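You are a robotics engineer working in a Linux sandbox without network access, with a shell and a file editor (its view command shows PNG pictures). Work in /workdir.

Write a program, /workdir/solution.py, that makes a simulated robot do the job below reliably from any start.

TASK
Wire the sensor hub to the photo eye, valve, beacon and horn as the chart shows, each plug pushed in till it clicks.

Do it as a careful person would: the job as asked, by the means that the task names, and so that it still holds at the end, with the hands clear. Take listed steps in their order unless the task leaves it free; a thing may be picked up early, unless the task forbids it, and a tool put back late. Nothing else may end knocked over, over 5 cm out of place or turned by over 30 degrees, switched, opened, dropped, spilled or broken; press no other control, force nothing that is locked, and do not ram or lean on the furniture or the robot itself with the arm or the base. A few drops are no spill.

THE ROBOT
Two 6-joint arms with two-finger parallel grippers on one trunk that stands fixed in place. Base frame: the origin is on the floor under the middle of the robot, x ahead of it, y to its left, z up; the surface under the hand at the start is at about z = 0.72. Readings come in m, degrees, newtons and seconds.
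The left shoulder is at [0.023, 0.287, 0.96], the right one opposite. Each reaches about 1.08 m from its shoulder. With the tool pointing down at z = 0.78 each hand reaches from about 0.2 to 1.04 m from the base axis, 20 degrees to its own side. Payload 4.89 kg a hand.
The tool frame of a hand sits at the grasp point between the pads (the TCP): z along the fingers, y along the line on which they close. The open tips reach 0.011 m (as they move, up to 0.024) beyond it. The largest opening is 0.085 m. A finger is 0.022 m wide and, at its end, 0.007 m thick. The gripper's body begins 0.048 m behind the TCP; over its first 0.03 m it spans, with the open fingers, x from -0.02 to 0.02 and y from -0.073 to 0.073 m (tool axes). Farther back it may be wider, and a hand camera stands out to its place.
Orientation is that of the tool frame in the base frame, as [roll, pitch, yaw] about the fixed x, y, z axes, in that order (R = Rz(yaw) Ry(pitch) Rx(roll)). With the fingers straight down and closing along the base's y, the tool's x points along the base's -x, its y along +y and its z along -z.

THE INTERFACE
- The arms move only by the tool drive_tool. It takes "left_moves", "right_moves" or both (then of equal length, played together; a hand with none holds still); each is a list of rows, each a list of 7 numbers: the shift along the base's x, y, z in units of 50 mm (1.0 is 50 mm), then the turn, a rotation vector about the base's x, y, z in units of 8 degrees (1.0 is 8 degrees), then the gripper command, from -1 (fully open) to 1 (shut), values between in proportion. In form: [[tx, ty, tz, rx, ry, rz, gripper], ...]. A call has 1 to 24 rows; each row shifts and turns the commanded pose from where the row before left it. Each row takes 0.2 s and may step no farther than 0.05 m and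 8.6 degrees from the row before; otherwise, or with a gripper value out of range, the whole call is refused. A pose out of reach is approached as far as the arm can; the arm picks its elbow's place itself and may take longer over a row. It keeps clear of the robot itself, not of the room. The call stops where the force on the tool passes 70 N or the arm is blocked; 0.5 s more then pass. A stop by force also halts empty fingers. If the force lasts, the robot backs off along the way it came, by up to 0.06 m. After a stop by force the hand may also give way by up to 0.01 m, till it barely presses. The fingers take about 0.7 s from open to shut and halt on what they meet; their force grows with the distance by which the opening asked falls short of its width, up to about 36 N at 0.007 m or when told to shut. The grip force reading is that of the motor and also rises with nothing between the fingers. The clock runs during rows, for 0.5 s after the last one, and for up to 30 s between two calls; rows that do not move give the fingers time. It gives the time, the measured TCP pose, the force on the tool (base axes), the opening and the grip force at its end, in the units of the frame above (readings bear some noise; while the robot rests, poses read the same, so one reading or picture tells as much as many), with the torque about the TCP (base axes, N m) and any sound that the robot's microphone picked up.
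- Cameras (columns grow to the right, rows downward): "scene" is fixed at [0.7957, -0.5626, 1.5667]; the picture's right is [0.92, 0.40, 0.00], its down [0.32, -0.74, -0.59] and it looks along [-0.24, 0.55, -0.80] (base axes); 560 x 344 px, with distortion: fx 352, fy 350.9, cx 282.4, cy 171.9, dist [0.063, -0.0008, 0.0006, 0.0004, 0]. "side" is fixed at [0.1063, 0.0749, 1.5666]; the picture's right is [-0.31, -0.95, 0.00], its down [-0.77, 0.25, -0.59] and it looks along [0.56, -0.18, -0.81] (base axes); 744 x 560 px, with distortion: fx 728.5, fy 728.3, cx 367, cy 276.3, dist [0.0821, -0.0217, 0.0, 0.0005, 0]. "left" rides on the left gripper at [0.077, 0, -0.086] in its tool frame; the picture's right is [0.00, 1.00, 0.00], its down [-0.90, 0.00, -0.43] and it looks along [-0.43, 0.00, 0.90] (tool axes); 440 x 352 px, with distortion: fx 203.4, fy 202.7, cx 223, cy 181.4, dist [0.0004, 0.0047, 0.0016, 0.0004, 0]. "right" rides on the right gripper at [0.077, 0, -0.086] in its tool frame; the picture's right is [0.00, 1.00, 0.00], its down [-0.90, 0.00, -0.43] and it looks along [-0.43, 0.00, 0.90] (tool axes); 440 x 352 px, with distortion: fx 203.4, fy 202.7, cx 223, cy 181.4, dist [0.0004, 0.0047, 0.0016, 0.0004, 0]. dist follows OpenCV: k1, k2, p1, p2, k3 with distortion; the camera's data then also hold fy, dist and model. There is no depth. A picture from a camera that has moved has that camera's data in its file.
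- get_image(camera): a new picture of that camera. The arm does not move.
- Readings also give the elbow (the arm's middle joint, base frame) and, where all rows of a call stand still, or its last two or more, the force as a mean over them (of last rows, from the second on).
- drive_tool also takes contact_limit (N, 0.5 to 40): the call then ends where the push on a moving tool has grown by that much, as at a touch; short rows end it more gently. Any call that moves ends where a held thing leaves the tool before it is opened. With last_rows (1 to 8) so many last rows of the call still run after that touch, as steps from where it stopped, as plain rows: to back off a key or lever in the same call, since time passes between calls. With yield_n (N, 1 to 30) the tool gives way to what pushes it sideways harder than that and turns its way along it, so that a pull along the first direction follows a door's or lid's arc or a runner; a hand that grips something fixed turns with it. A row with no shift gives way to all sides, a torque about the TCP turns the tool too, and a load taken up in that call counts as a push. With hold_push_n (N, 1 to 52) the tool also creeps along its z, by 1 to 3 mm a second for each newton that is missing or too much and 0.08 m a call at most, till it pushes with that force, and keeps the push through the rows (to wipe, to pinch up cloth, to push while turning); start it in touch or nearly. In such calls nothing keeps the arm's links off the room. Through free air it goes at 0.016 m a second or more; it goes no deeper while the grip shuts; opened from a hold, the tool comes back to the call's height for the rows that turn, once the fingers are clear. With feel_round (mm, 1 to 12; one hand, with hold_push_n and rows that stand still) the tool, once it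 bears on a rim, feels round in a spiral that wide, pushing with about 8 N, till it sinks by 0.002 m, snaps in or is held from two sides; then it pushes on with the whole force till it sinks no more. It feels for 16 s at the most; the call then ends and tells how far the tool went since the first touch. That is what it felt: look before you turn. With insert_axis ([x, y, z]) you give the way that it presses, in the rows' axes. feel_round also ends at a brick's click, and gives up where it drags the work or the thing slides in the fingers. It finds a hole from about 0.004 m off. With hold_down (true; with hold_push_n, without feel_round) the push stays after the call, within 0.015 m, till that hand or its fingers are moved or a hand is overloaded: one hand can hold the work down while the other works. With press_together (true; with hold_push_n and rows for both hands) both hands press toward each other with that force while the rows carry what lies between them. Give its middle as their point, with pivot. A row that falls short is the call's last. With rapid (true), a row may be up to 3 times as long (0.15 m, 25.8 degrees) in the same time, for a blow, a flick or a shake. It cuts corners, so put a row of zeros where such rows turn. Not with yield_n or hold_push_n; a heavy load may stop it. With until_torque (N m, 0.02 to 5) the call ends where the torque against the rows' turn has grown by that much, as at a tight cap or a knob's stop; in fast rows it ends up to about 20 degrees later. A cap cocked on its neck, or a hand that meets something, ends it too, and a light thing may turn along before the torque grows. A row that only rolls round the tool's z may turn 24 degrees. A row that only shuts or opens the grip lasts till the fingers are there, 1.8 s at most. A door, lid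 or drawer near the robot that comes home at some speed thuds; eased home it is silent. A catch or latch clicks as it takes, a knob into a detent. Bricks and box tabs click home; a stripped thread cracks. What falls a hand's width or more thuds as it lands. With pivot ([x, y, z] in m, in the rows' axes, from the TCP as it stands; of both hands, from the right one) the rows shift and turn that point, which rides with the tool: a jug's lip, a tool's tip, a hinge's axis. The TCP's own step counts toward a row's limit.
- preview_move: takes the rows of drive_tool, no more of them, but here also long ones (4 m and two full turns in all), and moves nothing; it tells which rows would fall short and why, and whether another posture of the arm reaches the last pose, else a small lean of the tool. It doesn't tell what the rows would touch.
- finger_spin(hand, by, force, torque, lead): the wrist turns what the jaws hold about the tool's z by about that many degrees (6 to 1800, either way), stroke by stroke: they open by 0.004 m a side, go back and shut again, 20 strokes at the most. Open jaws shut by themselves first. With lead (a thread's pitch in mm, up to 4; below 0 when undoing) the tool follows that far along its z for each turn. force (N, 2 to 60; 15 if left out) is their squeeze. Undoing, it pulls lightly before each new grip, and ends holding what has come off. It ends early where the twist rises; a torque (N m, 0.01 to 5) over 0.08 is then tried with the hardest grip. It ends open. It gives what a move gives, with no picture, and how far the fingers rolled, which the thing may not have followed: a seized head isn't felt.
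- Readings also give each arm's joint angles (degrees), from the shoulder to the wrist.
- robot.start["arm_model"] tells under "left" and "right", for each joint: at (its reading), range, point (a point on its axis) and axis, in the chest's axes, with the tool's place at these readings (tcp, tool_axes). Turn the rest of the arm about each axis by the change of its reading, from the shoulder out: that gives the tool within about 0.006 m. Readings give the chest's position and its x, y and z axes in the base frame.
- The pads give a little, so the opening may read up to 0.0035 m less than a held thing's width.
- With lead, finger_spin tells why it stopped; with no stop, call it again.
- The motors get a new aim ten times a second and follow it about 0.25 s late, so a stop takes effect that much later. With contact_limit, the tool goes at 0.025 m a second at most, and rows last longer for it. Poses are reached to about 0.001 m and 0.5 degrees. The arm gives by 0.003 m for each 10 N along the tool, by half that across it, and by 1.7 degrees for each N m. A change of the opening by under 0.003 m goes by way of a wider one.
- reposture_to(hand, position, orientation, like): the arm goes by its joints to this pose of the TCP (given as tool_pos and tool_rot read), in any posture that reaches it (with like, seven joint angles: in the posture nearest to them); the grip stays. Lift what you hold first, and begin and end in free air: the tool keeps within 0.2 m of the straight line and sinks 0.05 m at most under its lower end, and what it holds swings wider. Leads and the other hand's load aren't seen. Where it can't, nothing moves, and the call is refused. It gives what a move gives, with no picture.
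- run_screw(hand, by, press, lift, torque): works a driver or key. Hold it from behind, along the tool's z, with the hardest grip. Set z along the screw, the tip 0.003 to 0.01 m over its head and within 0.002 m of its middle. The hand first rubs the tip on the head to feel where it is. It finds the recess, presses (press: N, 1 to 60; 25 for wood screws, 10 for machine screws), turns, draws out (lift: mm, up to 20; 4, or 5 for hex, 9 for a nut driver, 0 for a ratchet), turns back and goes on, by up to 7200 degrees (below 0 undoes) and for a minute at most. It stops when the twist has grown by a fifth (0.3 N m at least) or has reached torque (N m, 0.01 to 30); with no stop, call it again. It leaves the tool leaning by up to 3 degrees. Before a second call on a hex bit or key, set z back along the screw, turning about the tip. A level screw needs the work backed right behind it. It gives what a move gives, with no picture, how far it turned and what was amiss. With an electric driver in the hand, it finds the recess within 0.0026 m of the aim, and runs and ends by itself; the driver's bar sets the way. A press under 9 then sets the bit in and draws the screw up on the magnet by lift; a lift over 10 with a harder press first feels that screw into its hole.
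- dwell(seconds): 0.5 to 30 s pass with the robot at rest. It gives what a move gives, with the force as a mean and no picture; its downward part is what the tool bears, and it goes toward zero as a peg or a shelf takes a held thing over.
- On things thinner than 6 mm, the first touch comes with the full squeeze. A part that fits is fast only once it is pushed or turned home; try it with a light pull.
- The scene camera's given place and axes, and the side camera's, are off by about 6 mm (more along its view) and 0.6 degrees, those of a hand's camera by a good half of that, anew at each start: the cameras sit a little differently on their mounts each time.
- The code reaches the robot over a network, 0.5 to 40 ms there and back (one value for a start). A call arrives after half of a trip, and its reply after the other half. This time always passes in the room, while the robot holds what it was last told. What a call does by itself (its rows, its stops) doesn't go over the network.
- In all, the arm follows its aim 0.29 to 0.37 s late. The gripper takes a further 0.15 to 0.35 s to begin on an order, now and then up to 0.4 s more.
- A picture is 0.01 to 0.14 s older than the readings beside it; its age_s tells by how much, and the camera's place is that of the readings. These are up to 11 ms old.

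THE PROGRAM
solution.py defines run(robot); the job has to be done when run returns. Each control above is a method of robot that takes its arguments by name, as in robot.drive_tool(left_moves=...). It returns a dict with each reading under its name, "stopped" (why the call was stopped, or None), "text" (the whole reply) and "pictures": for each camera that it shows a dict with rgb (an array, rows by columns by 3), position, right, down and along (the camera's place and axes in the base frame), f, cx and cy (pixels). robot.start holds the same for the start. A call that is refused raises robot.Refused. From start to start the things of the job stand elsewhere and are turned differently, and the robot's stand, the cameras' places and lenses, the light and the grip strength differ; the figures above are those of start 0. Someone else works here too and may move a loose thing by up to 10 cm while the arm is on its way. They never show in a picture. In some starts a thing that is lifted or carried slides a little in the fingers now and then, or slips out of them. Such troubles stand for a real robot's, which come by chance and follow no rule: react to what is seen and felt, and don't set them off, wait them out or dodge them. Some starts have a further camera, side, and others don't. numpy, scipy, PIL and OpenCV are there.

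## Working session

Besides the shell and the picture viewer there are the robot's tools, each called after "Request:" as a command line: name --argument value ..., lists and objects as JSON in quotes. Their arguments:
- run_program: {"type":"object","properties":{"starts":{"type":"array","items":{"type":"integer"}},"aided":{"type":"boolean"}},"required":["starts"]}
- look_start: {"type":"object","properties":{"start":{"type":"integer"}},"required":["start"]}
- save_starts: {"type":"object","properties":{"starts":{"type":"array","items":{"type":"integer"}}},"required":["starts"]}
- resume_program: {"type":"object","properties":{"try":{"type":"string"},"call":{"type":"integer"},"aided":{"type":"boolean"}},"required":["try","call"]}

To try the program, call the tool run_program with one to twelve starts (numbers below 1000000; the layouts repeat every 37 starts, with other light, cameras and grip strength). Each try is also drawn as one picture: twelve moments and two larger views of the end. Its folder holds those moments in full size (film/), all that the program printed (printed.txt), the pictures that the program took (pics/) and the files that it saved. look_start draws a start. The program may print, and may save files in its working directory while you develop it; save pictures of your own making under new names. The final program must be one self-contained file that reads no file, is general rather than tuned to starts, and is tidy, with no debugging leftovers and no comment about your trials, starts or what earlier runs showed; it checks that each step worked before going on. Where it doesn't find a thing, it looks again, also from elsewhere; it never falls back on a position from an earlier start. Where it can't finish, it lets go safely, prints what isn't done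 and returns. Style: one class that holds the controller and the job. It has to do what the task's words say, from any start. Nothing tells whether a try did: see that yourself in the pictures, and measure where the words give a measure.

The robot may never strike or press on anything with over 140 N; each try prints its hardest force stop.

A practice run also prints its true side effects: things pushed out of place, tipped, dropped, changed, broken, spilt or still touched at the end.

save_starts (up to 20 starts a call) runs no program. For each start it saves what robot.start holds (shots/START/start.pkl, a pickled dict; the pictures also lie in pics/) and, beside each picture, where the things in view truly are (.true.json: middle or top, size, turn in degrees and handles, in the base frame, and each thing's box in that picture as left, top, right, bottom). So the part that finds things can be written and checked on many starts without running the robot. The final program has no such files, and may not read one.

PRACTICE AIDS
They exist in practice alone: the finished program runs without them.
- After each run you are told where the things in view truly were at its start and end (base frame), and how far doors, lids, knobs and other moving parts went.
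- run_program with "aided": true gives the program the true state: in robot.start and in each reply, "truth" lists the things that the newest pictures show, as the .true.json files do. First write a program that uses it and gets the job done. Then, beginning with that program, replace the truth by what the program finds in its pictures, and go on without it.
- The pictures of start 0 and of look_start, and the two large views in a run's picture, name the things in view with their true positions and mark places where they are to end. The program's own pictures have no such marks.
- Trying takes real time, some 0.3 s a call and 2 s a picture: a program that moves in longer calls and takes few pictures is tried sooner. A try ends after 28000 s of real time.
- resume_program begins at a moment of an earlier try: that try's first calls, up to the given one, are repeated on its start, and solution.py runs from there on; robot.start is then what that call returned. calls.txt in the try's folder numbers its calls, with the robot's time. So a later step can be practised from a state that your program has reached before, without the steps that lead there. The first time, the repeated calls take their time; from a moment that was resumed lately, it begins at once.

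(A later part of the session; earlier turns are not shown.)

```bash
cd /workdir && cat build.sh && wc -l src/*.py && cat src/00_head.py src/dbg.py src/10_motion.py
```

```text
#!/bin/bash
cd /workdir
cat src/00_head.py src/dbg.py $(ls src/[1-9]*.py) > solution.py && python -m py_compile solution.py && python -m pyflakes solution.py 2>/dev/null; wc -l solution.py
  205 src/00_head.py
  155 src/10_motion.py
  165 src/20_row.py
  118 src/30_plugs.py
   98 src/35_seek.py
  141 src/40_plan.py
  153 src/50_act.py
   70 src/60_job.py
   19 src/dbg.py
   16 src/t_stage1.py
 1140 total
"""Wire the sensor hub to the photo eye, valve, beacon and horn.

All planning is done in the bench frame: its origin is at the foot of the
hub's front face, x runs to the right along the row of devices, y points into
their faces and z up. Lengths are in metres and angles in degrees.
"""
from functools import lru_cache
from itertools import product
from types import SimpleNamespace

import cv2
import numpy as np
from scipy import ndimage
from scipy.optimize import least_squares
from scipy.spatial.transform import Rotation
from scipy.special import expit

# The wiring chart: colour of the plugs -> (hub port, device).
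CHART = {"red": ("port 1", "beacon"), "green": ("port 2", "eye"),
         "white": ("port 3", "horn"), "blue": ("port 4", "valve")}

# The row of devices: the place of each socket along it.
SOCKETS = {"eye": -0.250, "valve": -0.160, "port 1": -0.063, "port 2": -0.021,
           "port 3": 0.021, "port 4": 0.063, "beacon": 0.160, "horn": 0.250}
SOCKET_HEIGHT = 0.030
BOX_HEIGHT, BOX_DEPTH = 0.058, 0.044

# What stands on the bench beside the leads, as boxes (x0, x1, y0, y1, z0, z1).
FITTINGS = {
    name: [(SOCKETS[name] - 0.0275, SOCKETS[name] + 0.0275, 0, BOX_DEPTH, 0, BOX_HEIGHT),
           (SOCKETS[name] - 0.018, SOCKETS[name] + 0.018, 0.004, 0.04, BOX_HEIGHT, top)]
    for name, top in (("eye", 0.066), ("valve", 0.086), ("beacon", 0.094), ("horn", 0.088))}
FITTINGS["hub"] = [(-0.085, 0.085, 0, BOX_DEPTH, 0, BOX_HEIGHT)]
FITTINGS["jig"] = [(0.340, 0.460, -0.124, -0.035, 0, 0.010), (0.360, 0.440, -0.120, 0, 0, 0.051),
                   (0.328, 0.472, -0.114, -0.046, 0.051, 0.062),
                   (0.340, 0.460, -0.085, -0.076, 0.062, 0.094)]
FITTINGS["plate"] = [(0.366, 0.510, -0.240, -0.188, 0, 0.010)]
FITTINGS["charts"] = [(-0.5, 0.7, 0.045, 0.4, 0, 0.06), (-0.5, 0.7, 0.07, 0.4, 0.06, 0.12),
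                      (-0.5, 0.7, 0.10, 0.4, 0.12, 0.28)]
# The fittings that share a colour with some part of a lead.
LOOKALIKES = {"red": ("eye",), "green": (), "blue": ("valve", "plate"),
              "white": ("beacon", "horn", "jig"), "boot": ("eye", "valve", "jig"),
              "cable": ("hub", "beacon", "jig")}
TABLE_Z = 0.72
PLAN_CORNER, PLAN_CELL, PLAN_SHAPE = np.array([-0.42, -0.36]), 0.001, (420, 880)

# A plug along its axis, from the middle of its coloured body.
BOOT_END, BODY_HALF, NUT_END, PIN_END = -0.023, 0.012, 0.022, 0.031
PLUG_RADIUS, CABLE_RADIUS, CABLE_LENGTH = 0.007, 0.0025, 0.39
BOOT_RADII = (0.0035, 0.0055)
SEATED = 0.019  # from a socket's face to the middle of the plug in it

FINGER_REACH = 0.0238  # how far the nearly shut fingertips stand beyond the TCP
MAX_OPENING, PLUG_OPENING, CABLE_OPENING = 0.085, 0.022, 0.014
CAMERA_IN_TOOL = np.array([0.077, 0.0, -0.086])
UP = np.array([0.0, 0.0, 1.0])
INWARD = np.array([0.0, 1.0, 0.0])


def direction(heading, pitch=0.0):
    """Unit vector with this heading that rises by this pitch."""
    h, p = np.radians(heading), np.radians(pitch)
    return np.array([np.cos(h) * np.cos(p), np.sin(h) * np.cos(p), np.sin(p)])


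def turn(axes, angles):
    return Rotation.from_euler(axes, angles, degrees=True).as_matrix()


def attitude(heading, lean=0.0, roll=0.0):
    """Tool axes with the fingers down and the camera behind the heading.

    Lean swings the fingers forward; roll turns the hand about the heading.
    """
    return turn("ZXY", [heading, roll, -lean]) @ np.diag([-1.0, 1.0, -1.0])


def bearing(vectors):
    return np.degrees(np.arctan2(vectors[..., 1], vectors[..., 0]))


def wrap(angle):
    return (angle + 180.0) % 360.0 - 180.0


def ramp(value, low, high):
    """0 at low, 1 at high, linear between."""
    return np.clip((value - low) / (high - low), 0.0, 1.0)


def corners(box):
    return np.array([(x, y, z) for x in box[:2] for y in box[2:4] for z in box[4:]])


def project(view, points):
    """Pixels of points in a view."""
    c = (np.asarray(points) - view.position) @ view.axes.T
    depth = np.maximum(c[..., 2], 1e-3)
    x, y = c[..., 0] / depth, c[..., 1] / depth
    k1, k2, p1, p2, k3 = view.dist
    r2 = np.minimum(x * x + y * y, 3.0)
    gain = 1 + r2 * (k1 + r2 * (k2 + r2 * k3))
    xd = x * gain + 2 * p1 * x * y + p2 * (r2 + 2 * x * x)
    yd = y * gain + p1 * (r2 + 2 * y * y) + 2 * p2 * x * y
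    return np.stack([view.lens[0, 0] * xd + view.lens[0, 2],
                     view.lens[1, 1] * yd + view.lens[1, 2]], axis=-1)


def rays_of(view, pixels):
    """Unit rays through a list of pixels."""
    flat = cv2.undistortPoints(np.asarray(pixels, float).reshape(-1, 1, 2), view.lens, view.dist)
    rays = np.c_[flat.reshape(-1, 2), np.ones(len(flat))] @ view.axes
    return rays / np.linalg.norm(rays, axis=1, keepdims=True)


def sample(view, image, points, outside=0.0):
    """Values of an image of this view at points, given as rows by columns by 3."""
    pixels = project(view, points).astype(np.float32)
    return cv2.remap(image, pixels, None, cv2.INTER_LINEAR,
                     borderMode=cv2.BORDER_CONSTANT, borderValue=(outside,) * 4)


def lattice(origin, across, down, columns, rows):
    """Points origin + column * across + row * down."""
    return (np.asarray(origin) + np.arange(columns)[None, :, None] * np.asarray(across)
            + np.arange(rows)[:, None, None] * np.asarray(down))


def silhouette(view, solids):
    """Mask of the pixels that convex solids, given by their corners, cover."""
    mask = np.zeros(view.rgb.shape[:2], np.uint8)
    for solid in solids:
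        parts = np.linspace(0, 1, 9)[:, None, None, None]
        points = (solid[:, None] * parts + solid * (1 - parts)).reshape(-1, 3)
        points = points[(points - view.position) @ view.axes[2] > 0.01]
        if len(points):
            pixels = np.round(np.clip(project(view, points), -4000, 4000) * 16).astype(np.int32)
            cv2.fillConvexPoly(mask, cv2.convexHull(pixels), 1, shift=4)
    return mask


def hand_boxes(opening):
    """The hand as boxes in the tool frame; the first four are pads and their backs."""
    s = opening / 2
    dz = np.sqrt(0.0575 ** 2 - (s - 0.0057) ** 2) - 0.0573
    half = [(-0.011, 0.011, s, s + 0.007, dz - 0.014, dz + FINGER_REACH),
            (-0.007, 0.007, s + 0.007, s + 0.0135, dz - 0.020, dz + 0.017),
            (-0.014, 0.014, s, s + 0.016, dz - 0.040, dz - 0.014),
            (-0.014, 0.014, s + 0.016, s + 0.031, dz - 0.036, dz - 0.021),
            (-0.014, 0.014, s + 0.016, min(s + 0.041, 0.073), -0.052, dz - 0.036),
            (-0.020, 0.020, min(s, 0.008), s + 0.014, -0.090, dz - 0.040),
            (-0.010, 0.010, 0.0, 0.073, -0.100, -0.051)]
    boxes = [box for x0, x1, y0, y1, z0, z1 in half
             for box in ((x0, x1, y0, y1, z0, z1), (x0, x1, -y1, -y0, z0, z1))]
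    return boxes + [(-0.038, 0.038, -0.040, 0.040, -0.200, -0.100),
                    (-0.057, -0.032, -0.015, 0.015, -0.125, -0.083),
                    (0.038, 0.100, -0.015, 0.015, -0.130, -0.083)]


@lru_cache(maxsize=None)
def hand_points(opening):
    """Points all over the hand's surface, in the tool frame."""
    points = []
    for box in hand_boxes(opening):
        ticks = [np.linspace(low, high, int((high - low) / 0.007) + 2)
                 for low, high in zip(box[0::2], box[1::2])]
        grid = np.stack(np.meshgrid(*ticks), axis=-1).reshape(-1, 3)
        points.append(grid[((grid == box[0::2]) | (grid == box[1::2])).any(axis=1)])
    return np.concatenate(points)


def on_plan(plan, points):
    """Values of a plan of the bench under points."""
    cells = (np.asarray(points)[..., :2] - PLAN_CORNER) / PLAN_CELL
    return ndimage.map_coordinates(plan, np.moveaxis(cells[..., ::-1], -1, 0), order=1)


def draw_on_plan(plan, points, width, value):
    cells = np.round((np.asarray(points)[:, :2] - PLAN_CORNER) / PLAN_CELL).astype(np.int32)
    cv2.polylines(plan, [cells], False, value, int(width / PLAN_CELL))


def plug_cover(eye, rays, centre, axis, blur):
    """How much the cable, the boot, the coloured body and the metal nose fill each ray."""
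    offset, slope = eye - centre, rays @ axis
    sine = np.sqrt(np.maximum(1 - slope ** 2, 1e-4))
    aside = np.abs(rays @ np.cross(offset, axis)) / sine
    along = (offset @ axis - (rays @ offset) * slope) / sine ** 2

    def cylinder(first, last, radius):
        chord = np.abs(slope) * np.sqrt(np.maximum(radius ** 2 - aside ** 2, 0))
        inside = np.minimum(along - first, last - along) * sine + chord
        return expit(np.minimum(radius - aside, inside) / blur)

    taper = np.interp(along, (BOOT_END, -BODY_HALF), BOOT_RADII)
    parts = [cylinder(-0.1, BOOT_END, CABLE_RADIUS), cylinder(BOOT_END, -BODY_HALF, taper),
             cylinder(-BODY_HALF, BODY_HALF, PLUG_RADIUS),
             np.maximum(cylinder(BODY_HALF, NUT_END, 0.006), cylinder(NUT_END, PIN_END, 0.0023))]
    shown = list(parts)
    for i, joint in enumerate((BOOT_END, -BODY_HALF, BODY_HALF)):
        front, back = (i, i + 1) if offset @ axis < joint else (i + 1, i)
        shown[back] = np.minimum(shown[back], 1 - parts[front])
    return shown


import pickle, time
np.set_printoptions(precision=1, suppress=True, linewidth=250)
VERBOSE = False
_T0 = time.time()
def log(*a):
    with open("log.txt", "a") as f:
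        print(*a, file=f)
_K = [0]
def keep(job, view):
    _K[0] += 1
    log("VIEW", _K[0])
    d = dict(view.__dict__); d["state"] = dict(origin=job.origin, axes=job.axes, mount=job.mount, pose=job.pose(), width=job.width(), sockets=job.sockets, wired=set(job.wired), readings={k: v for k, v in job.readings.items() if k not in ("pictures",)})
    pickle.dump(d, open(f"view{_K[0]:03d}.pkl", "wb"))
def note(name, **d):
    pickle.dump(d, open(f"{name}{_K[0]:03d}.pkl", "wb"))
def summary(job):
    print("setbacks", {k: v for k, v in job.setbacks.items() if v}, "clock", job.readings["clock"], "views", _K[0])


class Wiring:
    """The controller and the job."""

    def __init__(self, robot):
        self.robot = robot
        self.readings = dict(robot.start)
        self.hand = "right"
        self.origin = np.array([0.0, 0.0, TABLE_Z])  # of the bench frame
        self.axes = np.eye(3)                        # its axes, as columns
        self.mount = np.zeros(6)                     # error of the hand camera's mount
        self.sockets = {name: np.array([x, 0.0, SOCKET_HEIGHT])
                        for name, x in SOCKETS.items()}
        self.aim = {hand: self.measured(hand) for hand in ("left", "right")}
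        self.opening = {"left": MAX_OPENING, "right": MAX_OPENING}
        self.sounds = ""
        self.wired = set()                           # sockets whose plugs have clicked
        self.setbacks = {name: 0 for name in SOCKETS}
        self.bad_grips = []                          # (place, kind) of grips that failed

    # ------------------------------------------------------------------ moving

    def measured(self, hand):
        """Place and axes of a tool in the base frame."""
        return (np.array(self.readings[f"{hand}_tool_pos"], float),
                turn("xyz", self.readings[f"{hand}_tool_rot"]))

    def pose(self):
        """Place and axes of the working tool in the bench frame."""
        place, axes = self.measured(self.hand)
        return (place - self.origin) @ self.axes, self.axes.T @ axes

    def force(self):
        return np.array(self.readings[f"{self.hand}_wrist_force"]) @ self.axes

    def width(self):
        return self.readings[f"{self.hand}_width"]

    def drive(self, steps, **options):
        """Play steps (shift, rotation vector; base frame); returns why they stopped."""
        grip = 1 - 2 * self.opening[self.hand] / MAX_OPENING
        rows = [[float(v) for v in (*(shift / 0.05), *(spin / 8), grip)]
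                for shift, spin in steps]
        for first in range(0, len(rows), 24):
            reply = self.robot.drive_tool(
                **{f"{self.hand}_moves": rows[first:first + 24]}, **options)
            self.readings.update(reply)
            self.sounds += " ".join(line for line in reply["text"].splitlines()
                                    if line.startswith("heard"))
            log("drive", reply["clock"], self.pose()[0] * 1000, self.force(), self.width(), (reply["stopped"] or "")[:70], [l for l in reply["text"].splitlines() if not l.startswith(("left", "right", "clock", "chest", "stopped"))] or "")  #DBG
            if reply["stopped"]:
                return reply["stopped"]
        return None

    def follow(self, poses, pace=0.045, rest=0, **options):
        """Move through poses of the bench frame; returns why the hand stopped short.

        The aim, which the rows are counted from, is drawn toward the measured
        pose after each move, so that the arm's standing errors are taken out.
        """
        place, axes = self.aim[self.hand]
        steps = []
        for to_place, to_axes in poses:
            to_place, to_axes = self.origin + self.axes @ to_place, self.axes @ to_axes
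            shift = to_place - place
            spin = Rotation.from_matrix(to_axes @ axes.T).as_rotvec(degrees=True)
            count = int(np.ceil(max(np.linalg.norm(shift) / pace,
                                    np.linalg.norm(spin) / 8.4, 1e-6)))
            steps += [(shift / count, spin / count)] * count
            place, axes = to_place, to_axes
        stopped = self.drive(steps + [(np.zeros(3), np.zeros(3))] * rest, **options)
        at_place, at_axes = self.measured(self.hand)
        slant = Rotation.from_matrix(at_axes @ axes.T)
        off = np.linalg.norm(at_place - place)
        if np.linalg.norm(self.force()) > 3 and not stopped:
            self.aim[self.hand] = place, axes
        else:
            pull = 1.0 if stopped or off > 0.003 else 0.4
            twist = 1.0 if slant.magnitude() > np.radians(1.5) else 0.3
            self.aim[self.hand] = (
                place + pull * (at_place - place),
                Rotation.from_rotvec(twist * slant.as_rotvec()).as_matrix() @ axes)
        return stopped

    def move(self, place, axes, **options):
        return self.follow([(place, axes)], **options)

    def set_opening(self, opening):
        if opening != self.opening[self.hand]:
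            self.opening[self.hand] = opening
            self.drive([(np.zeros(3), np.zeros(3))])

    def heading(self):
        """Heading of the working tool, unwrapped about the way that its arm points."""
        place, axes = self.pose()
        return self.unwrapped(place, np.degrees(np.arctan2(-axes[0, 1], axes[1, 1])))

    def unwrapped(self, place, heading):
        """The heading, within half a turn of the way that the arm points there."""
        away = place - self.shoulder(self.hand)
        outward = np.degrees(np.arctan2(away[1], away[0]))
        return outward + wrap(heading - outward)

    def shoulder(self, hand):
        point = self.robot.start["arm_model"][hand]["point"][0]
        base = np.add(self.robot.start["chest position"], point)
        return (base - self.origin) @ self.axes

    def arm_margin(self, place, axes, hand=None):
        """How much farther the arm could stretch at this pose; below 0 it is out of reach."""
        hand = hand or self.hand
        side = 1.0 if hand == "right" else -1.0
        upper_and_fore, offset, knuckle, tool = 0.817, 0.134, 0.1, 0.242
        wrist = place - tool * axes[:, 2] - self.shoulder(hand)
        out = np.hypot(wrist[0], wrist[1])
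        if out < 0.3:
            return -1.0
        swing = np.degrees(np.arctan2(wrist[1], wrist[0]) - side * np.arcsin(offset / out))
        across = direction(swing + 90)
        link = np.cross(axes[:, 2], across)
        link /= np.linalg.norm(link)
        roll = np.degrees(np.arctan2(link @ axes[:, 1], -link @ axes[:, 0]))
        if abs(roll) > 165:
            return -1.0
        return upper_and_fore - np.linalg.norm(wrist - knuckle * link - side * offset * across)

    def travel(self, place, heading, lean=0.0, roll=0.0, over=0.13, **options):
        """Go to a pose by way of a height, turning the wrist the way that its joint allows."""
        start, axes = self.pose()
        first, last = self.heading(), self.unwrapped(place, heading)
        high = max(over, min(start[2], place[2]))
        raised = np.append(start[:2], max(high, start[2]))
        above = np.append(place[:2], max(high, place[2]))
        goal = attitude(last, lean, roll)
        tilts = Rotation.from_matrix([turn("z", -first) @ axes, turn("z", -last) @ goal])
        change = (tilts[1] * tilts[0].inv()).as_rotvec()
        count = int(np.ceil(max(np.linalg.norm(above - raised) / options.get("pace", 0.045),
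                                abs(last - first) / 7.0,
                                np.degrees(np.linalg.norm(change)) / 4.5, 1e-6)))
        poses = [(raised, axes)] if raised[2] > start[2] + 0.002 else []
        for part in np.linspace(0, 1, count + 1)[1:]:
            tilt = (Rotation.from_rotvec(part * change) * tilts[0]).as_matrix()
            poses.append((raised + part * (above - raised),
                          turn("z", first + part * (last - first)) @ tilt))
        if above[2] > place[2]:
            poses.append((place, goal))
        return self.follow(poses, **options)

    def park(self):
        """Raise the hand and draw it back toward its shoulder."""
        place, axes = self.pose()
        place[2] = max(place[2], 0.46)
        shoulder = self.shoulder(self.hand)
        forward = self.axes.T @ np.array([0.27, 0.0, 0.0])
        self.follow([(place, axes), (np.append((shoulder + forward)[:2], place[2]), axes)])
```

```bash
cd /workdir && cat src/20_row.py src/30_plugs.py
```

```text
    # ----------------------------------------------------------------- looking

    def view_of(self, picture, mount=None):
        """A picture with its camera's place in the bench frame."""
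        view = SimpleNamespace(
            picture=picture, rgb=picture["rgb"],
            lens=np.array([[picture["f"], 0, picture["cx"]],
                           [0, picture.get("fy", picture["f"]), picture["cy"]], [0, 0, 1.0]]),
            dist=np.array(picture.get("dist", np.zeros(5)), float))
        self.place_view(view, np.zeros(6) if mount is None else mount)
        return view

    def place_view(self, view, mount):
        picture = view.picture
        axes = np.array([picture["right"], picture["down"], picture["along"]], float)
        view.position = (picture["position"] + mount[:3] @ axes - self.origin) @ self.axes
        view.axes = Rotation.from_rotvec(mount[3:]).as_matrix() @ axes @ self.axes

    def look(self):
        """A new view from the working hand; view.clear marks what the hand does not hide."""
        picture = self.robot.get_image(camera=self.hand)["pictures"][self.hand]
        view = self.view_of(picture, self.mount)
        place, axes = self.pose()
        parts = [place + corners(box) @ axes.T for box in hand_boxes(self.width())[:-3]]
        view.clear = 1 - cv2.dilate(silhouette(view, parts), np.ones((5, 5), np.uint8))
        keep(self, view)  #DBG
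        return view

    def look_at(self, spot, heading, slope, distance):
        """A view of a spot from this far, looking along the heading and down by the slope."""
        lean = 90 - slope - 17
        camera = spot - distance * direction(heading, -slope)
        self.travel(camera - attitude(heading, lean) @ CAMERA_IN_TOOL, heading, lean, rest=2)
        return self.look()

    # ---------------------------------------------------------- finding the row

    def row_in(self, picture):
        """Best match (score, origin, heading) of the devices' coloured tops in a picture."""
        view = self.view_of(picture)
        rgb = view.rgb.astype(np.float32) + 4
        cast = np.median(rgb.reshape(-1, 3), axis=0) / np.float32([1.1, 1.0, 0.9])
        red, green, blue = np.log(rgb / cast).transpose(2, 0, 1)
        cues = np.dstack([
            ramp(green - blue, 0.55, 0.9) * ramp(red - green, 0.55, 0.4) * ramp(red - green, -0.1, 0),
            ramp(blue - red, 0.15, 0.5),
            ramp(red - green, 0.4, 0.6) * ramp(green - blue, 0.4, 0.8)]).astype(np.float32)
        cell = 0.005
        points = lattice([0.1, -1.0, TABLE_Z + BOX_HEIGHT], [cell, 0, 0], [0, cell, 0], 240, 400)
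        plan = cv2.blur(sample(view, cues, (points - self.origin) @ self.axes), (3, 3))
        rows, columns = np.nonzero(cv2.blur(plan[..., 0], (5, 5)) > 0.6)
        pattern = [  # weight, cue, places from the middle of the hub's top
            (2.0, 0, [(x, y) for x in np.linspace(-0.075, 0.075, 7) for y in (-0.014, 0, 0.014)]),
            (-0.5, 0, [(x, y) for x in (-0.1, 0.1) for y in (-0.012, 0.012)]
             + [(x, 0.034) for x in (-0.06, -0.02, 0.02, 0.06)]),
            (1.0, 1, [(SOCKETS["valve"] + x, y) for x in (-0.018, 0.018) for y in (-0.013, 0.013)]),
            (1.0, 2, [(SOCKETS["beacon"] + x, y) for x in (-0.006, 0.006) for y in (-0.006, 0.006)])]
        best = (0.0, None, None)
        for heading in range(-180, 180, 2) if len(rows) else ():
            axes = turn("z", heading)
            score = 0
            for weight, cue, places in pattern:
                step = np.round(np.array(places) @ axes[:2, :2].T / cell).astype(int)
                score = score + weight * plan[np.clip(rows[:, None] + step[:, 1], 0, 399),
                                              np.clip(columns[:, None] + step[:, 0], 0, 239),
                                              cue].mean(axis=1)
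            i = score.argmax()
            if score[i] > best[0]:
                top = points[rows[i], columns[i]]
                best = (score[i], top - axes @ [0, BOX_DEPTH / 2, BOX_HEIGHT], heading)
        return best

    def hole_scores(self, view, spot, wide, high):
        """How much each place of the faces, round about a spot, looks like a socket."""
        cell = 0.0005
        columns, rows = int(wide / cell) + 17, int(high / cell) + 17
        points = lattice(spot - cell * np.array([columns, 0, rows]), [cell, 0, 0], [0, 0, cell],
                         2 * columns + 1, 2 * rows + 1)
        grey = np.log(sample(view, view.rgb.astype(np.float32).mean(axis=2), points) + 8)
        seen = sample(view, view.clear.astype(np.float32), points)
        radius = np.hypot(*np.mgrid[-17:18, -17:18]) * cell
        hole, ring = ramp(radius, 0.0036, 0.0026), ramp(abs(radius - 0.0064), 0.002, 0.001)

        def mean(image, weights):
            return cv2.filter2D(image, -1, (weights / weights.sum()).astype(np.float32))

        level = mean(grey, ring)
        spread = np.sqrt(np.maximum(mean(grey * grey, ring) - level ** 2, 0))
        score = (level - mean(grey, hole) - spread) * (mean(seen, ring) > 0.99)
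        return score[17:-17, 17:-17], points[17:-17, 17:-17]

    def hole_in(self, view, spot, reach):
        """Pixel of the socket within reach of a spot, or None."""
        score, points = self.hole_scores(view, spot, reach, reach)
        row, column = np.unravel_index(score.argmax(), score.shape)
        if score[row, column] < 0.2 or not 1 < min(row, column) <= max(row, column) < len(score) - 2:
            return None
        peak = np.s_[max(row - 4, 0):row + 5, max(column - 4, 0):column + 5]
        weights = np.maximum(score[peak] - 0.8 * score[row, column], 0)
        return project(view, np.tensordot(weights, points[peak], 2) / weights.sum())

    def fit_row(self, sightings):
        """Fit the bench frame, the camera's mount and the sockets to (view, socket, pixel)s."""
        views = list({id(view): view for view, _, _ in sightings}.values())
        heading = np.arctan2(self.axes[1, 0], self.axes[0, 0])
        nominal = np.array([(x, 0, SOCKET_HEIGHT) for x in SOCKETS.values()])
        pixels = np.array([pixel for _, _, pixel in sightings])

        def misfit(p):
            self.origin, self.axes, self.mount = p[:3], turn("z", np.degrees(p[3])), p[4:10]
            self.sockets = dict(zip(SOCKETS, nominal + p[10:].reshape(-1, 3)))
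            for view in views:
                self.place_view(view, self.mount)
            seen = np.array([project(view, self.sockets[name]) for view, name, _ in sightings])
            errors = (seen - pixels) / 0.25
            errors /= (1 + (errors ** 2).sum(axis=1, keepdims=True) / 9) ** 0.25
            return np.r_[errors.ravel(), (p[2] - TABLE_Z) / 0.002, p[4:7] / 0.004,
                         p[7:10] / 0.007, p[10:] / 0.0005]

        guess = np.r_[self.origin, heading, self.mount, np.zeros(nominal.size)]
        errors = misfit(least_squares(misfit, guess, x_scale=0.001).x)
        return 0.25 * np.median(np.linalg.norm(errors[:pixels.size].reshape(-1, 2), axis=1))

    def match_row(self, view):
        """Shift and turn the bench frame till all its sockets meet holes in the view."""
        score, points = self.hole_scores(view, SOCKET_HEIGHT * UP, 0.32, 0.06)
        score = cv2.blur(cv2.dilate(np.clip(score, 0, 0.8), np.ones((5, 7), np.uint8)), (3, 3))
        shifts = lattice([-0.045, -0.045, 0], [0.001, 0, 0], [0, 0.0015, 0], 91, 61).reshape(-1, 3)
        sockets = np.array(list(self.sockets.values()))
        best = (-1.0, None, None)
        for angle in np.arange(-7, 7.1, 0.4):
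            rays = shifts[:, None] + sockets @ turn("z", angle).T - view.position
            spots = view.position - rays * (view.position[1] / rays[..., 1:2])
            cells = np.round((spots - points[0, 0]) / 0.0005).astype(int)
            total = score[np.clip(cells[..., 2], 0, score.shape[0] - 1),
                          np.clip(cells[..., 0], 0, score.shape[1] - 1)].sum(axis=1)
            if total.max() > best[0]:
                best = (total.max(), shifts[total.argmax()], angle)
        self.origin = self.origin + self.axes @ best[1]
        self.axes = self.axes @ turn("z", best[2])
        self.place_view(view, self.mount)
        log("match", best)  #DBG

    def measure_row(self):
        """Sight the sockets from several sides; returns whether they fit the row."""
        view = self.look_at(SOCKET_HEIGHT * UP, 90, 45, 0.32)
        self.match_row(view)
        sightings = []
        for x, heading, slope, distance in (
                (None, 0, 0, 0), (0.12, 120, 52, 0.21), (0.19, 65, 38, 0.20), (0.0, 90, 33, 0.18),
                (-0.12, 60, 52, 0.21), (-0.19, 115, 40, 0.20)):
            if x is not None:
                view = self.look_at(np.array([x, 0, SOCKET_HEIGHT]), heading, slope, distance)
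            for name, spot in self.sockets.items():
                away = view.position - spot
                if -away[1] > 0.4 * np.linalg.norm(away):
                    pixel = self.hole_in(view, spot, 0.009)
                    if pixel is not None:
                        sightings.append((view, name, pixel))
            if len(sightings) < 5:
                return False
            error = self.fit_row(sightings)
            log("fit", len(sightings), error, self.origin * 1000, self.mount * 1000)  #DBG
        return len(sightings) >= 16 and error < 0.6

    # ------------------------------------------------------- finding the leads

    def add_cues(self, view):
        """Per pixel, how much it looks like each part of a lead, and whether that tells."""
        rgb = view.rgb.astype(np.float32)
        bench = lattice([-0.34, -0.29, 0], [0.005, 0, 0], [0, 0.005, 0], 132, 56)
        seen = sample(view, view.clear.astype(np.float32), bench) > 0.99
        wood = np.median(sample(view, rgb, bench)[seen] if seen.any() else rgb[view.clear > 0], axis=0)
        red, green, blue = np.log(rgb / wood + 0.04).transpose(2, 0, 1)
        warm, yellow, light = red - green, green - blue, (red + green + blue) / 3
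        cues = {"red": ramp(warm, 0.15, 0.65) * ramp(yellow, 0.35, 0.15),
                "green": ramp(-warm, 0.15, 0.5) * ramp(yellow, -0.2, -0.05),
                "blue": ramp(-yellow, 0.25, 0.6) * ramp(-warm, 0.1, 0.25),
                "white": (ramp(-yellow, 0.04, 0.17) * ramp(-yellow, 0.5, 0.38)
                          * ramp(warm, 0.15, 0.05) * ramp(light, -0.15, 0.25)),
                "boot": (ramp(light, -0.45, -0.95) * ramp(abs(warm + 0.1), 0.4, 0.25)
                         * ramp(abs(yellow + 0.1), 0.4, 0.25)),
                "cable": ramp(yellow, 0.15, 0.55) * ramp(abs(warm), 0.35, 0.22)}
        view.known, view.cues = {}, {}
        for part, cue in cues.items():
            alike = silhouette(view, [corners(box) for name in LOOKALIKES[part]
                                      for box in FITTINGS[name]])
            known = view.clear * (1 - cv2.dilate(alike, np.ones((3, 3), np.uint8)))
            view.known[part] = known.astype(np.float32)
            view.cues[part] = (cue * known).astype(np.float32)

    def plan_of(self, views, part, height):
        """A cue seen from above at a height, weighted toward the nearer views."""
        points = lattice([*PLAN_CORNER, height], [PLAN_CELL, 0, 0], [0, PLAN_CELL, 0], *PLAN_SHAPE[::-1])
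        total = weight = 0
        for view in views:
            near = (0.2 / np.linalg.norm(points - view.position, axis=2)) ** 4
            total = total + near * sample(view, view.cues[part], points)
            weight = weight + near * sample(view, view.known[part], points)
        return (total / np.maximum(weight, 1e-6)).astype(np.float32)

    def plugs_in(self, view, colour):
        """The plugs of a colour that lie on the bench in a view, the best match first."""
        plan = self.plan_of([view], colour, PLUG_RADIUS)
        for socket in self.wired.intersection(CHART[colour]):
            ends = self.sockets[socket] - np.outer([0.0, SEATED + BODY_HALF], INWARD)
            rays = ends - view.position
            draw_on_plan(plan, view.position + rays * (PLUG_RADIUS - view.position[2]) / rays[:, 2:], 0.024, 0)
        blobs = cv2.GaussianBlur(plan, (0, 0), 4)
        peaks = (blobs >= cv2.dilate(blobs, np.ones((21, 21), np.uint8))) & (blobs > 0.25)
        pattern = [  # weight, part, places along and across a plug
            (1.0, colour, [(x, y) for x in (-0.009, -0.003, 0.003, 0.009) for y in (-0.003, 0.003)]),
            (-1.0, colour, [(x, y) for x in (-0.009, 0, 0.009) for y in (-0.014, 0.014)]
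             + [(-0.02, 0), (-0.026, 0), (0.038, 0)]),
            (1.0, "boot", [(x, 0) for x in (-0.015, -0.0175, -0.02)]),
            (0.5, "cable", [(x, 0) for x in (-0.027, -0.031, -0.035)])]
        shifts = lattice([-0.009, -0.009, 0], [0.0015, 0, 0], [0, 0.0015, 0], 13, 13).reshape(-1, 3)
        headings = np.arange(0, 360, 10)
        plugs = []
        spots = sorted(zip(-blobs[peaks], *np.nonzero(peaks)))[:12]
        for _, row, column in spots:
            centres = np.append(PLAN_CORNER + PLAN_CELL * np.array([column, row]), PLUG_RADIUS) + shifts
            score = 0
            for weight, part, places in pattern:
                turned = np.c_[places, np.zeros(len(places))] @ turn("z", headings[:, None]).transpose(0, 2, 1)
                points = (centres[:, None, None] + turned).reshape(-1, len(places), 3)
                score = score + weight * sample(view, view.cues[part], points).mean(axis=1)
            i, j = divmod(score.argmax(), len(headings))
            if score.max() > 0.75:
                plug = self.fit_plug([view], colour, centres[i], headings[j], spread=(0.02, 0.0005, 0.5))
                if plug.match > 0.4 and all(np.linalg.norm(plug.centre - other.centre) > 0.012
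                                             for other in plugs):
                    plugs.append(plug)
                log("  cand", colour, centres[i] * 1000, headings[j], round(float(score.max()), 2), round(plug.match, 2)) if VERBOSE else 0  #DBG
        return sorted(plugs, key=lambda plug: -plug.match)

    def plug_pixels(self, view, colour, centre, axis):
        """Rays round a plug in a view, with their cues and weights for each part."""
        ends = project(view, [centre + (BOOT_END + 0.004) * axis, centre + BODY_HALF * axis])
        scale = view.lens[0, 0] / np.linalg.norm(centre - view.position)
        mask = np.zeros(view.clear.shape, np.uint8)
        cv2.line(mask, *(tuple(end) for end in np.clip(np.round(ends), -999, 999).astype(int).tolist()),
                 1, int(0.027 * scale) + 2)
        inside = np.nonzero(mask & view.clear)
        if len(inside[0]) < 30:
            return None
        cues = np.array([view.cues[part][inside] for part in ("cable", "boot", colour)])
        weights = np.array([view.known[part][inside] for part in ("cable", "boot", colour)])
        weights[1:] *= 1 - cues[0]
        return SimpleNamespace(eye=view.position, rays=rays_of(view, np.c_[inside[::-1]]),
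                               pixel=1 / scale, cues=cues, weights=weights * [[0.7], [0.5], [1.0]])

    def fit_plug(self, views, colour, centre, heading, pitch=0.0, spread=(0.02, 0.01, 15.0)):
        """Fit a plug to views. Spread is the doubt in the guess: level, in height and in pitch."""
        guess = np.r_[centre, heading, pitch]
        doubt = np.array([spread[0], spread[0], spread[1], 1000 * spread[0], spread[2]])

        def compare(p, patch, blur):
            *parts, nose = plug_cover(patch.eye, patch.rays, p[:3], direction(*p[3:]),
                                      blur * patch.pixel)
            weights = patch.weights * (1 - np.outer([0, 1, colour == "white"], nose))
            return weights * parts, weights * patch.cues

        def misfit(p, patches, blur):
            return np.concatenate([np.subtract(*compare(p, patch, blur)).ravel() for patch in patches]
                                  + [0.7 * (p - guess) / doubt])

        p = guess
        for blur in (1.0, 0.45):
            patches = [self.plug_pixels(view, colour, p[:3], direction(*p[3:])) for view in views]
            patches = [patch for patch in patches if patch]
            p = least_squares(misfit, p, args=(patches, blur), x_scale=[0.001] * 3 + [3, 3],
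                              max_nfev=15, xtol=1e-4, ftol=1e-3).x
        matches = []
        for patch in patches:
            model, cues = compare(p, patch, blur)
            _, boot, body = 2 * (model * cues).sum(axis=1) / ((model ** 2 + cues ** 2).sum(axis=1) + 0.5)
            seen = model[2].sum() * patch.pixel ** 2 / (4 * BODY_HALF * PLUG_RADIUS)
            matches.append(body ** 2 * np.sqrt(boot) * ramp(seen, 0.15, 0.4))
        match = np.mean(matches) if matches else 0.0
        return SimpleNamespace(colour=colour, centre=p[:3], heading=p[3], pitch=p[4],
                               axis=direction(*p[3:]), match=float(match))
```

```bash
cd /workdir && cat src/35_seek.py src/40_plan.py
```

```text
    def look_near(self, spot, heading):
        """A close view of a spot, from as near this heading as the arm and the fittings allow."""
        for swing, slope, distance in product((0, 20, -20, 45, -45, 70, -70, 110, -110),
                                              (68, 58, 48), (0.185, 0.21, 0.24)):
            axes = attitude(heading + swing, 73 - slope)
            place = spot - distance * direction(heading + swing, -slope) - axes @ CAMERA_IN_TOOL
            if (place[2] > 0.09 and self.arm_margin(place, axes) > 0.012
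                    and self.clearance(place, axes) > 0.012):
                break
        else:
            heading, swing, slope, distance = bearing(spot - self.shoulder(self.hand)), 0, 45, 0.32
        view = self.look_at(spot, heading + swing, slope, distance)
        self.add_cues(view)
        return view

    def survey(self, thorough):
        """Views of the whole bench, and the loose plugs in them by colour."""
        stations = [(-0.17, -0.13, 90, 72, 0.36), (0.17, -0.13, 90, 72, 0.36)]
        if self.pose()[0][0] > 0:
            stations.reverse()
        if thorough:
            stations += [(0.0, -0.24, 90, 70, 0.30), (0.30, -0.06, 20, 50, 0.30),
                         (0.10, -0.01, 90, 60, 0.26), (-0.10, -0.01, 90, 60, 0.26),
                         (-0.28, -0.06, 150, 60, 0.30)]
        views = [self.look_at(np.array([x, y, 0]), *angles) for x, y, *angles in stations]
        for view in views:
            self.add_cues(view)
        loose = {}
        for colour, sockets in CHART.items():
            wanted = len(set(sockets) - self.wired)
            found = [plug for view in views if wanted for plug in self.plugs_in(view, colour)]
            loose[colour] = []
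            for plug in sorted(found, key=lambda plug: -plug.match):
                if len(loose[colour]) < wanted and all(
                        np.linalg.norm(plug.centre - other.centre) > 0.014
                        or abs(wrap(plug.heading - other.heading)) > 40 for other in loose[colour]):
                    loose[colour].append(plug)
        log("survey", [(p.colour, (p.centre[:2] * 1000).round().tolist(), round(p.heading), round(p.match, 2)) for ps in loose.values() for p in ps])  #DBG
        return views, loose

    def inspect(self, plug):
        """The plug as two close views show it, or None; and those views."""
        swing = 60 * np.sign(wrap(90 - plug.heading) or 1)
        views, sights = [], []
        for heading in plug.heading + np.array([swing, 0, -swing]):
            view = self.look_near(plug.centre, heading)
            near = [other for other in self.plugs_in(view, plug.colour)
                    if np.linalg.norm(other.centre - plug.centre) < 0.04]
            if near:
                views.append(view)
                sights.append(min(near, key=lambda other: np.linalg.norm(other.centre - plug.centre)))
            if len(views) == 2:
                break
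        else:
            return None, views
        rays = [sight.centre - view.position for sight, view in zip(sights, views)]
        steps = np.linalg.lstsq(np.c_[rays[0], -rays[1]], views[1].position - views[0].position,
                                rcond=None)[0]
        centre = views[1].position + steps[1] * rays[1]
        found = self.fit_plug(views, plug.colour, centre, sights[1].heading)
        log("inspect", found.colour, found.centre * 1000, round(found.heading, 1), round(found.pitch, 1), round(found.match, 2), centre * 1000)  #DBG
        return (found if found.match > 0.4 and found.centre[2] > 0 else None), views

    def covered(self, plug, views):
        """Whether a cable lies across the plug's body."""
        across = np.cross(UP, plug.axis)
        top = lattice(plug.centre + PLUG_RADIUS * UP - 0.012 * plug.axis - 0.003 * across,
                      0.003 * across, 0.001 * plug.axis, 3, 25)
        return all(sample(view, view.cues["cable"], top).max() > 0.5 for view in views)

    def trace(self, cables, plug):
        """Points along the cable behind a plug, 5 mm apart, in a plan of the cables."""
        ridge = cv2.GaussianBlur(cables, (0, 0), 1.5)
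        paths = (plug.centre + BOOT_END * plug.axis)[None, None]
        headings, scores = np.array([plug.heading + 180]), np.zeros(1)
        bends = np.array([-15, -8, -3, 0, 3, 8, 15])
        for _ in range(34):
            turned = (headings[:, None] + bends).ravel()
            angles = np.radians(turned)
            ends = paths[:, -1].repeat(len(bends), axis=0) + 0.005 * np.c_[
                np.cos(angles), np.sin(angles), 0 * angles]
            totals = (scores[:, None] - 0.002 * bends ** 2).ravel() + on_plan(ridge, ends)
            order = np.argsort(-totals)
            keys = np.round(np.c_[ends[order, :2] / 0.001, turned[order] / 4])
            kept = order[np.sort(np.unique(keys, axis=0, return_index=True)[1])[:120]]
            paths = np.concatenate([paths[kept // len(bends)], ends[kept, None]], axis=1)
            headings, scores = turned[kept], totals[kept]
        return paths[0] * [1, 1, 0]

    def room_beside(self, cables, path, others):
        """A plan of the distance to the nearest plug or cable, this stretch of cable apart."""
        taken = (cables > 0.4).astype(np.uint8)
        draw_on_plan(taken, path, 0.009, 0)
        taken = cv2.morphologyEx(taken, cv2.MORPH_OPEN, np.ones((2, 2), np.uint8))
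        for plug in others:
            draw_on_plan(taken, plug.centre + np.outer([-0.018, 0.022], plug.axis), 0.014, 1)
        return cv2.distanceTransform(1 - taken, cv2.DIST_L2, 5) * PLAN_CELL

    # ---------------------------------------------------------------- planning

    def gap(self, points):
        """Least distance from points to the fittings and seated plugs, as seen from above."""
        boxes = np.array([box for boxes in FITTINGS.values() for box in boxes]
                         + [(SOCKETS[name] - 0.007, SOCKETS[name] + 0.007, -0.045, 0, 0, 0.037)
                            for name in self.wired])
        boxes[:, 4] = -1
        near = np.all((boxes[:, 0::2] < points.max(axis=0) + 0.03)
                      & (boxes[:, 1::2] > points.min(axis=0) - 0.03), axis=1)
        outside = np.maximum(boxes[near, 0::2] - points[:, None], points[:, None] - boxes[near, 1::2])
        return np.linalg.norm(np.maximum(outside, 0), axis=2).min(initial=0.03)

    def clearance(self, place, axes, opening=PLUG_OPENING):
        return self.gap(place + hand_points(opening) @ axes.T)

    def tip_height(self, place, axes, opening):
        return (place + hand_points(opening) @ axes.T)[:, 2].min()

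    def seat_pose(self, socket, offset, lean):
        """Tool pose that seats a plug held at this offset and lean, or None."""
        poses = []
        for roll in (0, 10, -10, 20, -20, 30, -30):
            axes = attitude(90, lean, roll)
            place = self.sockets[socket] - SEATED * INWARD - axes @ offset
            margin = self.arm_margin(place + 0.005 * INWARD, axes)
            if margin > 0.012 and self.clearance(place, axes) > 0.001:
                poses.append(SimpleNamespace(place=place, axes=axes, roll=roll, margin=margin))
                if margin > 0.03:
                    break
        return max(poses, key=lambda pose: pose.margin, default=None)

    def plug_grip(self, plug, socket, others):
        """Tool pose that takes a plug by its body so that it can be seated, or None."""
        if any(np.linalg.norm(plug.centre - place) < 0.008 and kind == "plug"
               for place, kind in self.bad_grips):
            return None
        across = np.cross(UP, plug.axis)
        fingers = plug.centre + np.array([x * plug.axis + y * across for x in (-0.009, 0, 0.009)
                                          for y in (-0.015, 0.015)])
        for other in others:
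            spine = other.centre + np.outer(np.linspace(-0.018, 0.02, 9), other.axis)
            if np.linalg.norm((fingers[:, None] - spine)[..., :2], axis=2).min() < 0.010:
                return None
        grips = []
        for lean in (8, 3, 13, 18, 23):
            seat = self.seat_pose(socket, 0.018 * UP, lean)
            for roll in (0, 7, -7, 14, -14) if seat else ():
                axes = attitude(plug.heading, plug.pitch + lean, roll)
                place = plug.centre - (FINGER_REACH - 0.006) * axes[:, 2]
                short = max(0.001 - self.tip_height(place, axes, PLUG_OPENING), 0)
                place = place - short * axes[:, 2]
                margin = min(self.arm_margin(place, axes), self.arm_margin(place + 0.07 * UP, axes))
                if short < 0.004 and margin > 0.012:
                    gap = self.clearance(place, axes)
                    cost = (short / 0.003 + abs(lean - 8) / 30 + ramp(gap, 0.006, 0.0)
                            + ramp(min(margin, seat.margin), 0.035, 0.012))
                    if gap > 0.002:
                        grips.append(SimpleNamespace(place=place, axes=axes, cost=cost, roll=roll,
                                                     lean=plug.pitch + lean))
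        return min(grips, key=lambda grip: grip.cost, default=None)

    def cable_grip(self, path, cables, room):
        """Tool pose that takes a cable as near its plug as there is room, or None."""
        options = []
        for index in np.arange(3, len(path) - 2, 0.5):
            first = int(index)
            spot = path[first] + (index - first) * (path[first + 1] - path[first])
            stretch = path[first - 2:first + 3]
            if on_plan(cables, stretch).mean() < 0.3:
                continue
            cost = (0.005 * index + 0.15 * ramp(on_plan(room, stretch).min(), 0.016, 0.004)
                    + sum(0.15 for place, kind in self.bad_grips
                          if kind == "cable" and np.linalg.norm(place - spot) < 0.012))
            along = bearing(stretch[0] - stretch[-1])
            options += [(cost + 0.001 * (lean + abs(skew)) + 0.0001 * flip, index, spot, along,
                         along + flip + skew, lean)
                        for flip, skew, lean in product((0, 180), (0, 8, -8, 16, -16, 26, -26), (0, 8, 15))]
        for _, index, spot, along, heading, lean in sorted(options, key=lambda option: option[0]):
            axes = attitude(heading, lean)
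            place = spot - (FINGER_REACH - CABLE_RADIUS) * axes[:, 2]
            place[2] -= self.tip_height(place, axes, CABLE_OPENING)
            if (min(self.arm_margin(place, axes), self.arm_margin(place + 0.1 * UP, axes)) > 0.008
                    and self.clearance(place, axes, CABLE_OPENING) > 0.002):
                return SimpleNamespace(place=place, axes=axes, heading=heading, lean=lean, spot=spot,
                                       along=along, lever=0.005 * index - BOOT_END)
        return None

    def free_places(self, plug, root, room, socket):
        """Places and headings where a plug would lie easy to take, the best first.

        Its cable is to come from the root, a point that stays where it is.
        """
        places = lattice([-0.28, -0.24, PLUG_RADIUS], [0.01, 0, 0], [0, 0.01, 0], 55, 17).reshape(-1, 3)
        away = (places - root) * [1, 1, 0]
        length = np.linalg.norm(away, axis=1)
        spines = places[:, None] + (away / np.maximum(length, 1e-6)[:, None])[:, None] * np.linspace(
            -0.04, 0.035, 6)[:, None]
        shift = np.linalg.norm(places - plug.centre, axis=1)
        slack = np.linalg.norm(plug.centre - root) - length
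        cost = (shift + 0.2 * ramp(on_plan(room, spines), 0.028, 0.0).mean(axis=1)
                + 0.1 * ramp(on_plan(room, spines).min(axis=1), 0.022, 0.005)
                + 0.3 * ramp(shift, 0.035, 0.0) + 0.4 * np.maximum(slack - 0.02, 0)
                + 2 * np.maximum(-slack, 0) + 0.001 * abs(wrap(bearing(away) - plug.heading)))
        for name in self.wired.intersection(CHART[plug.colour]):
            span = np.linalg.norm(places - self.sockets[name] + 0.07 * INWARD, axis=1)
            cost += 10 * np.maximum(span - CABLE_LENGTH + 0.03, 0)
        for i in np.argsort(cost)[:400]:
            heading = bearing(away[i])
            axes = attitude(heading, 15)
            place = places[i] - 0.018 * axes[:, 2]
            if (self.arm_margin(place, axes) > 0.02 and self.clearance(place, axes) > 0.012
                    and abs(wrap(heading - bearing(place - self.shoulder(self.hand)))) < 140):
                yield places[i], heading

    def sockets_for(self, plugs, colour):
        """(plug, socket)s for the loose plugs of a lead, such that it ends with no loop in it."""
        free = sorted(set(CHART[colour]) - self.wired, key=SOCKETS.get)
        if len(plugs) == 2:
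            one, two = plugs
            chord = bearing(two.centre - one.centre)
            winding = (self.unwrapped(one.centre, one.heading) - self.unwrapped(two.centre, two.heading)
                       + wrap(two.heading - chord) - wrap(one.heading + 180 - chord))
            return list(zip(plugs, free if winding > 0 else free[::-1]))
        return [(plug, free[0] if plug.axis[0] < 0 else free[-1]) for plug in plugs]

    def next_task(self, loose):
        """The (plug, socket) to see to next: leads near the devices first, easy ends first."""
        tasks = []
        for colour, plugs in loose.items():
            for plug, socket in self.sockets_for(plugs, colour):
                others = [other for some in loose.values() for other in some if other is not plug]
                cost = (0.6 * self.setbacks[socket]
                        - 1.5 * ramp(max(end.centre[1] for end in plugs), -0.2, -0.02)
                        - 0.8 * len(self.wired.intersection(CHART[colour]))
                        - 0.3 * sum(np.linalg.norm(end.centre - self.sockets[socket])
                                    for end in plugs if end is not plug)
                        + (0.0 if self.plug_grip(plug, socket, others) else 0.5))
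                tasks.append((cost, plug, socket, others))
        return min(tasks, key=lambda task: task[0])[1:] if tasks else None
```

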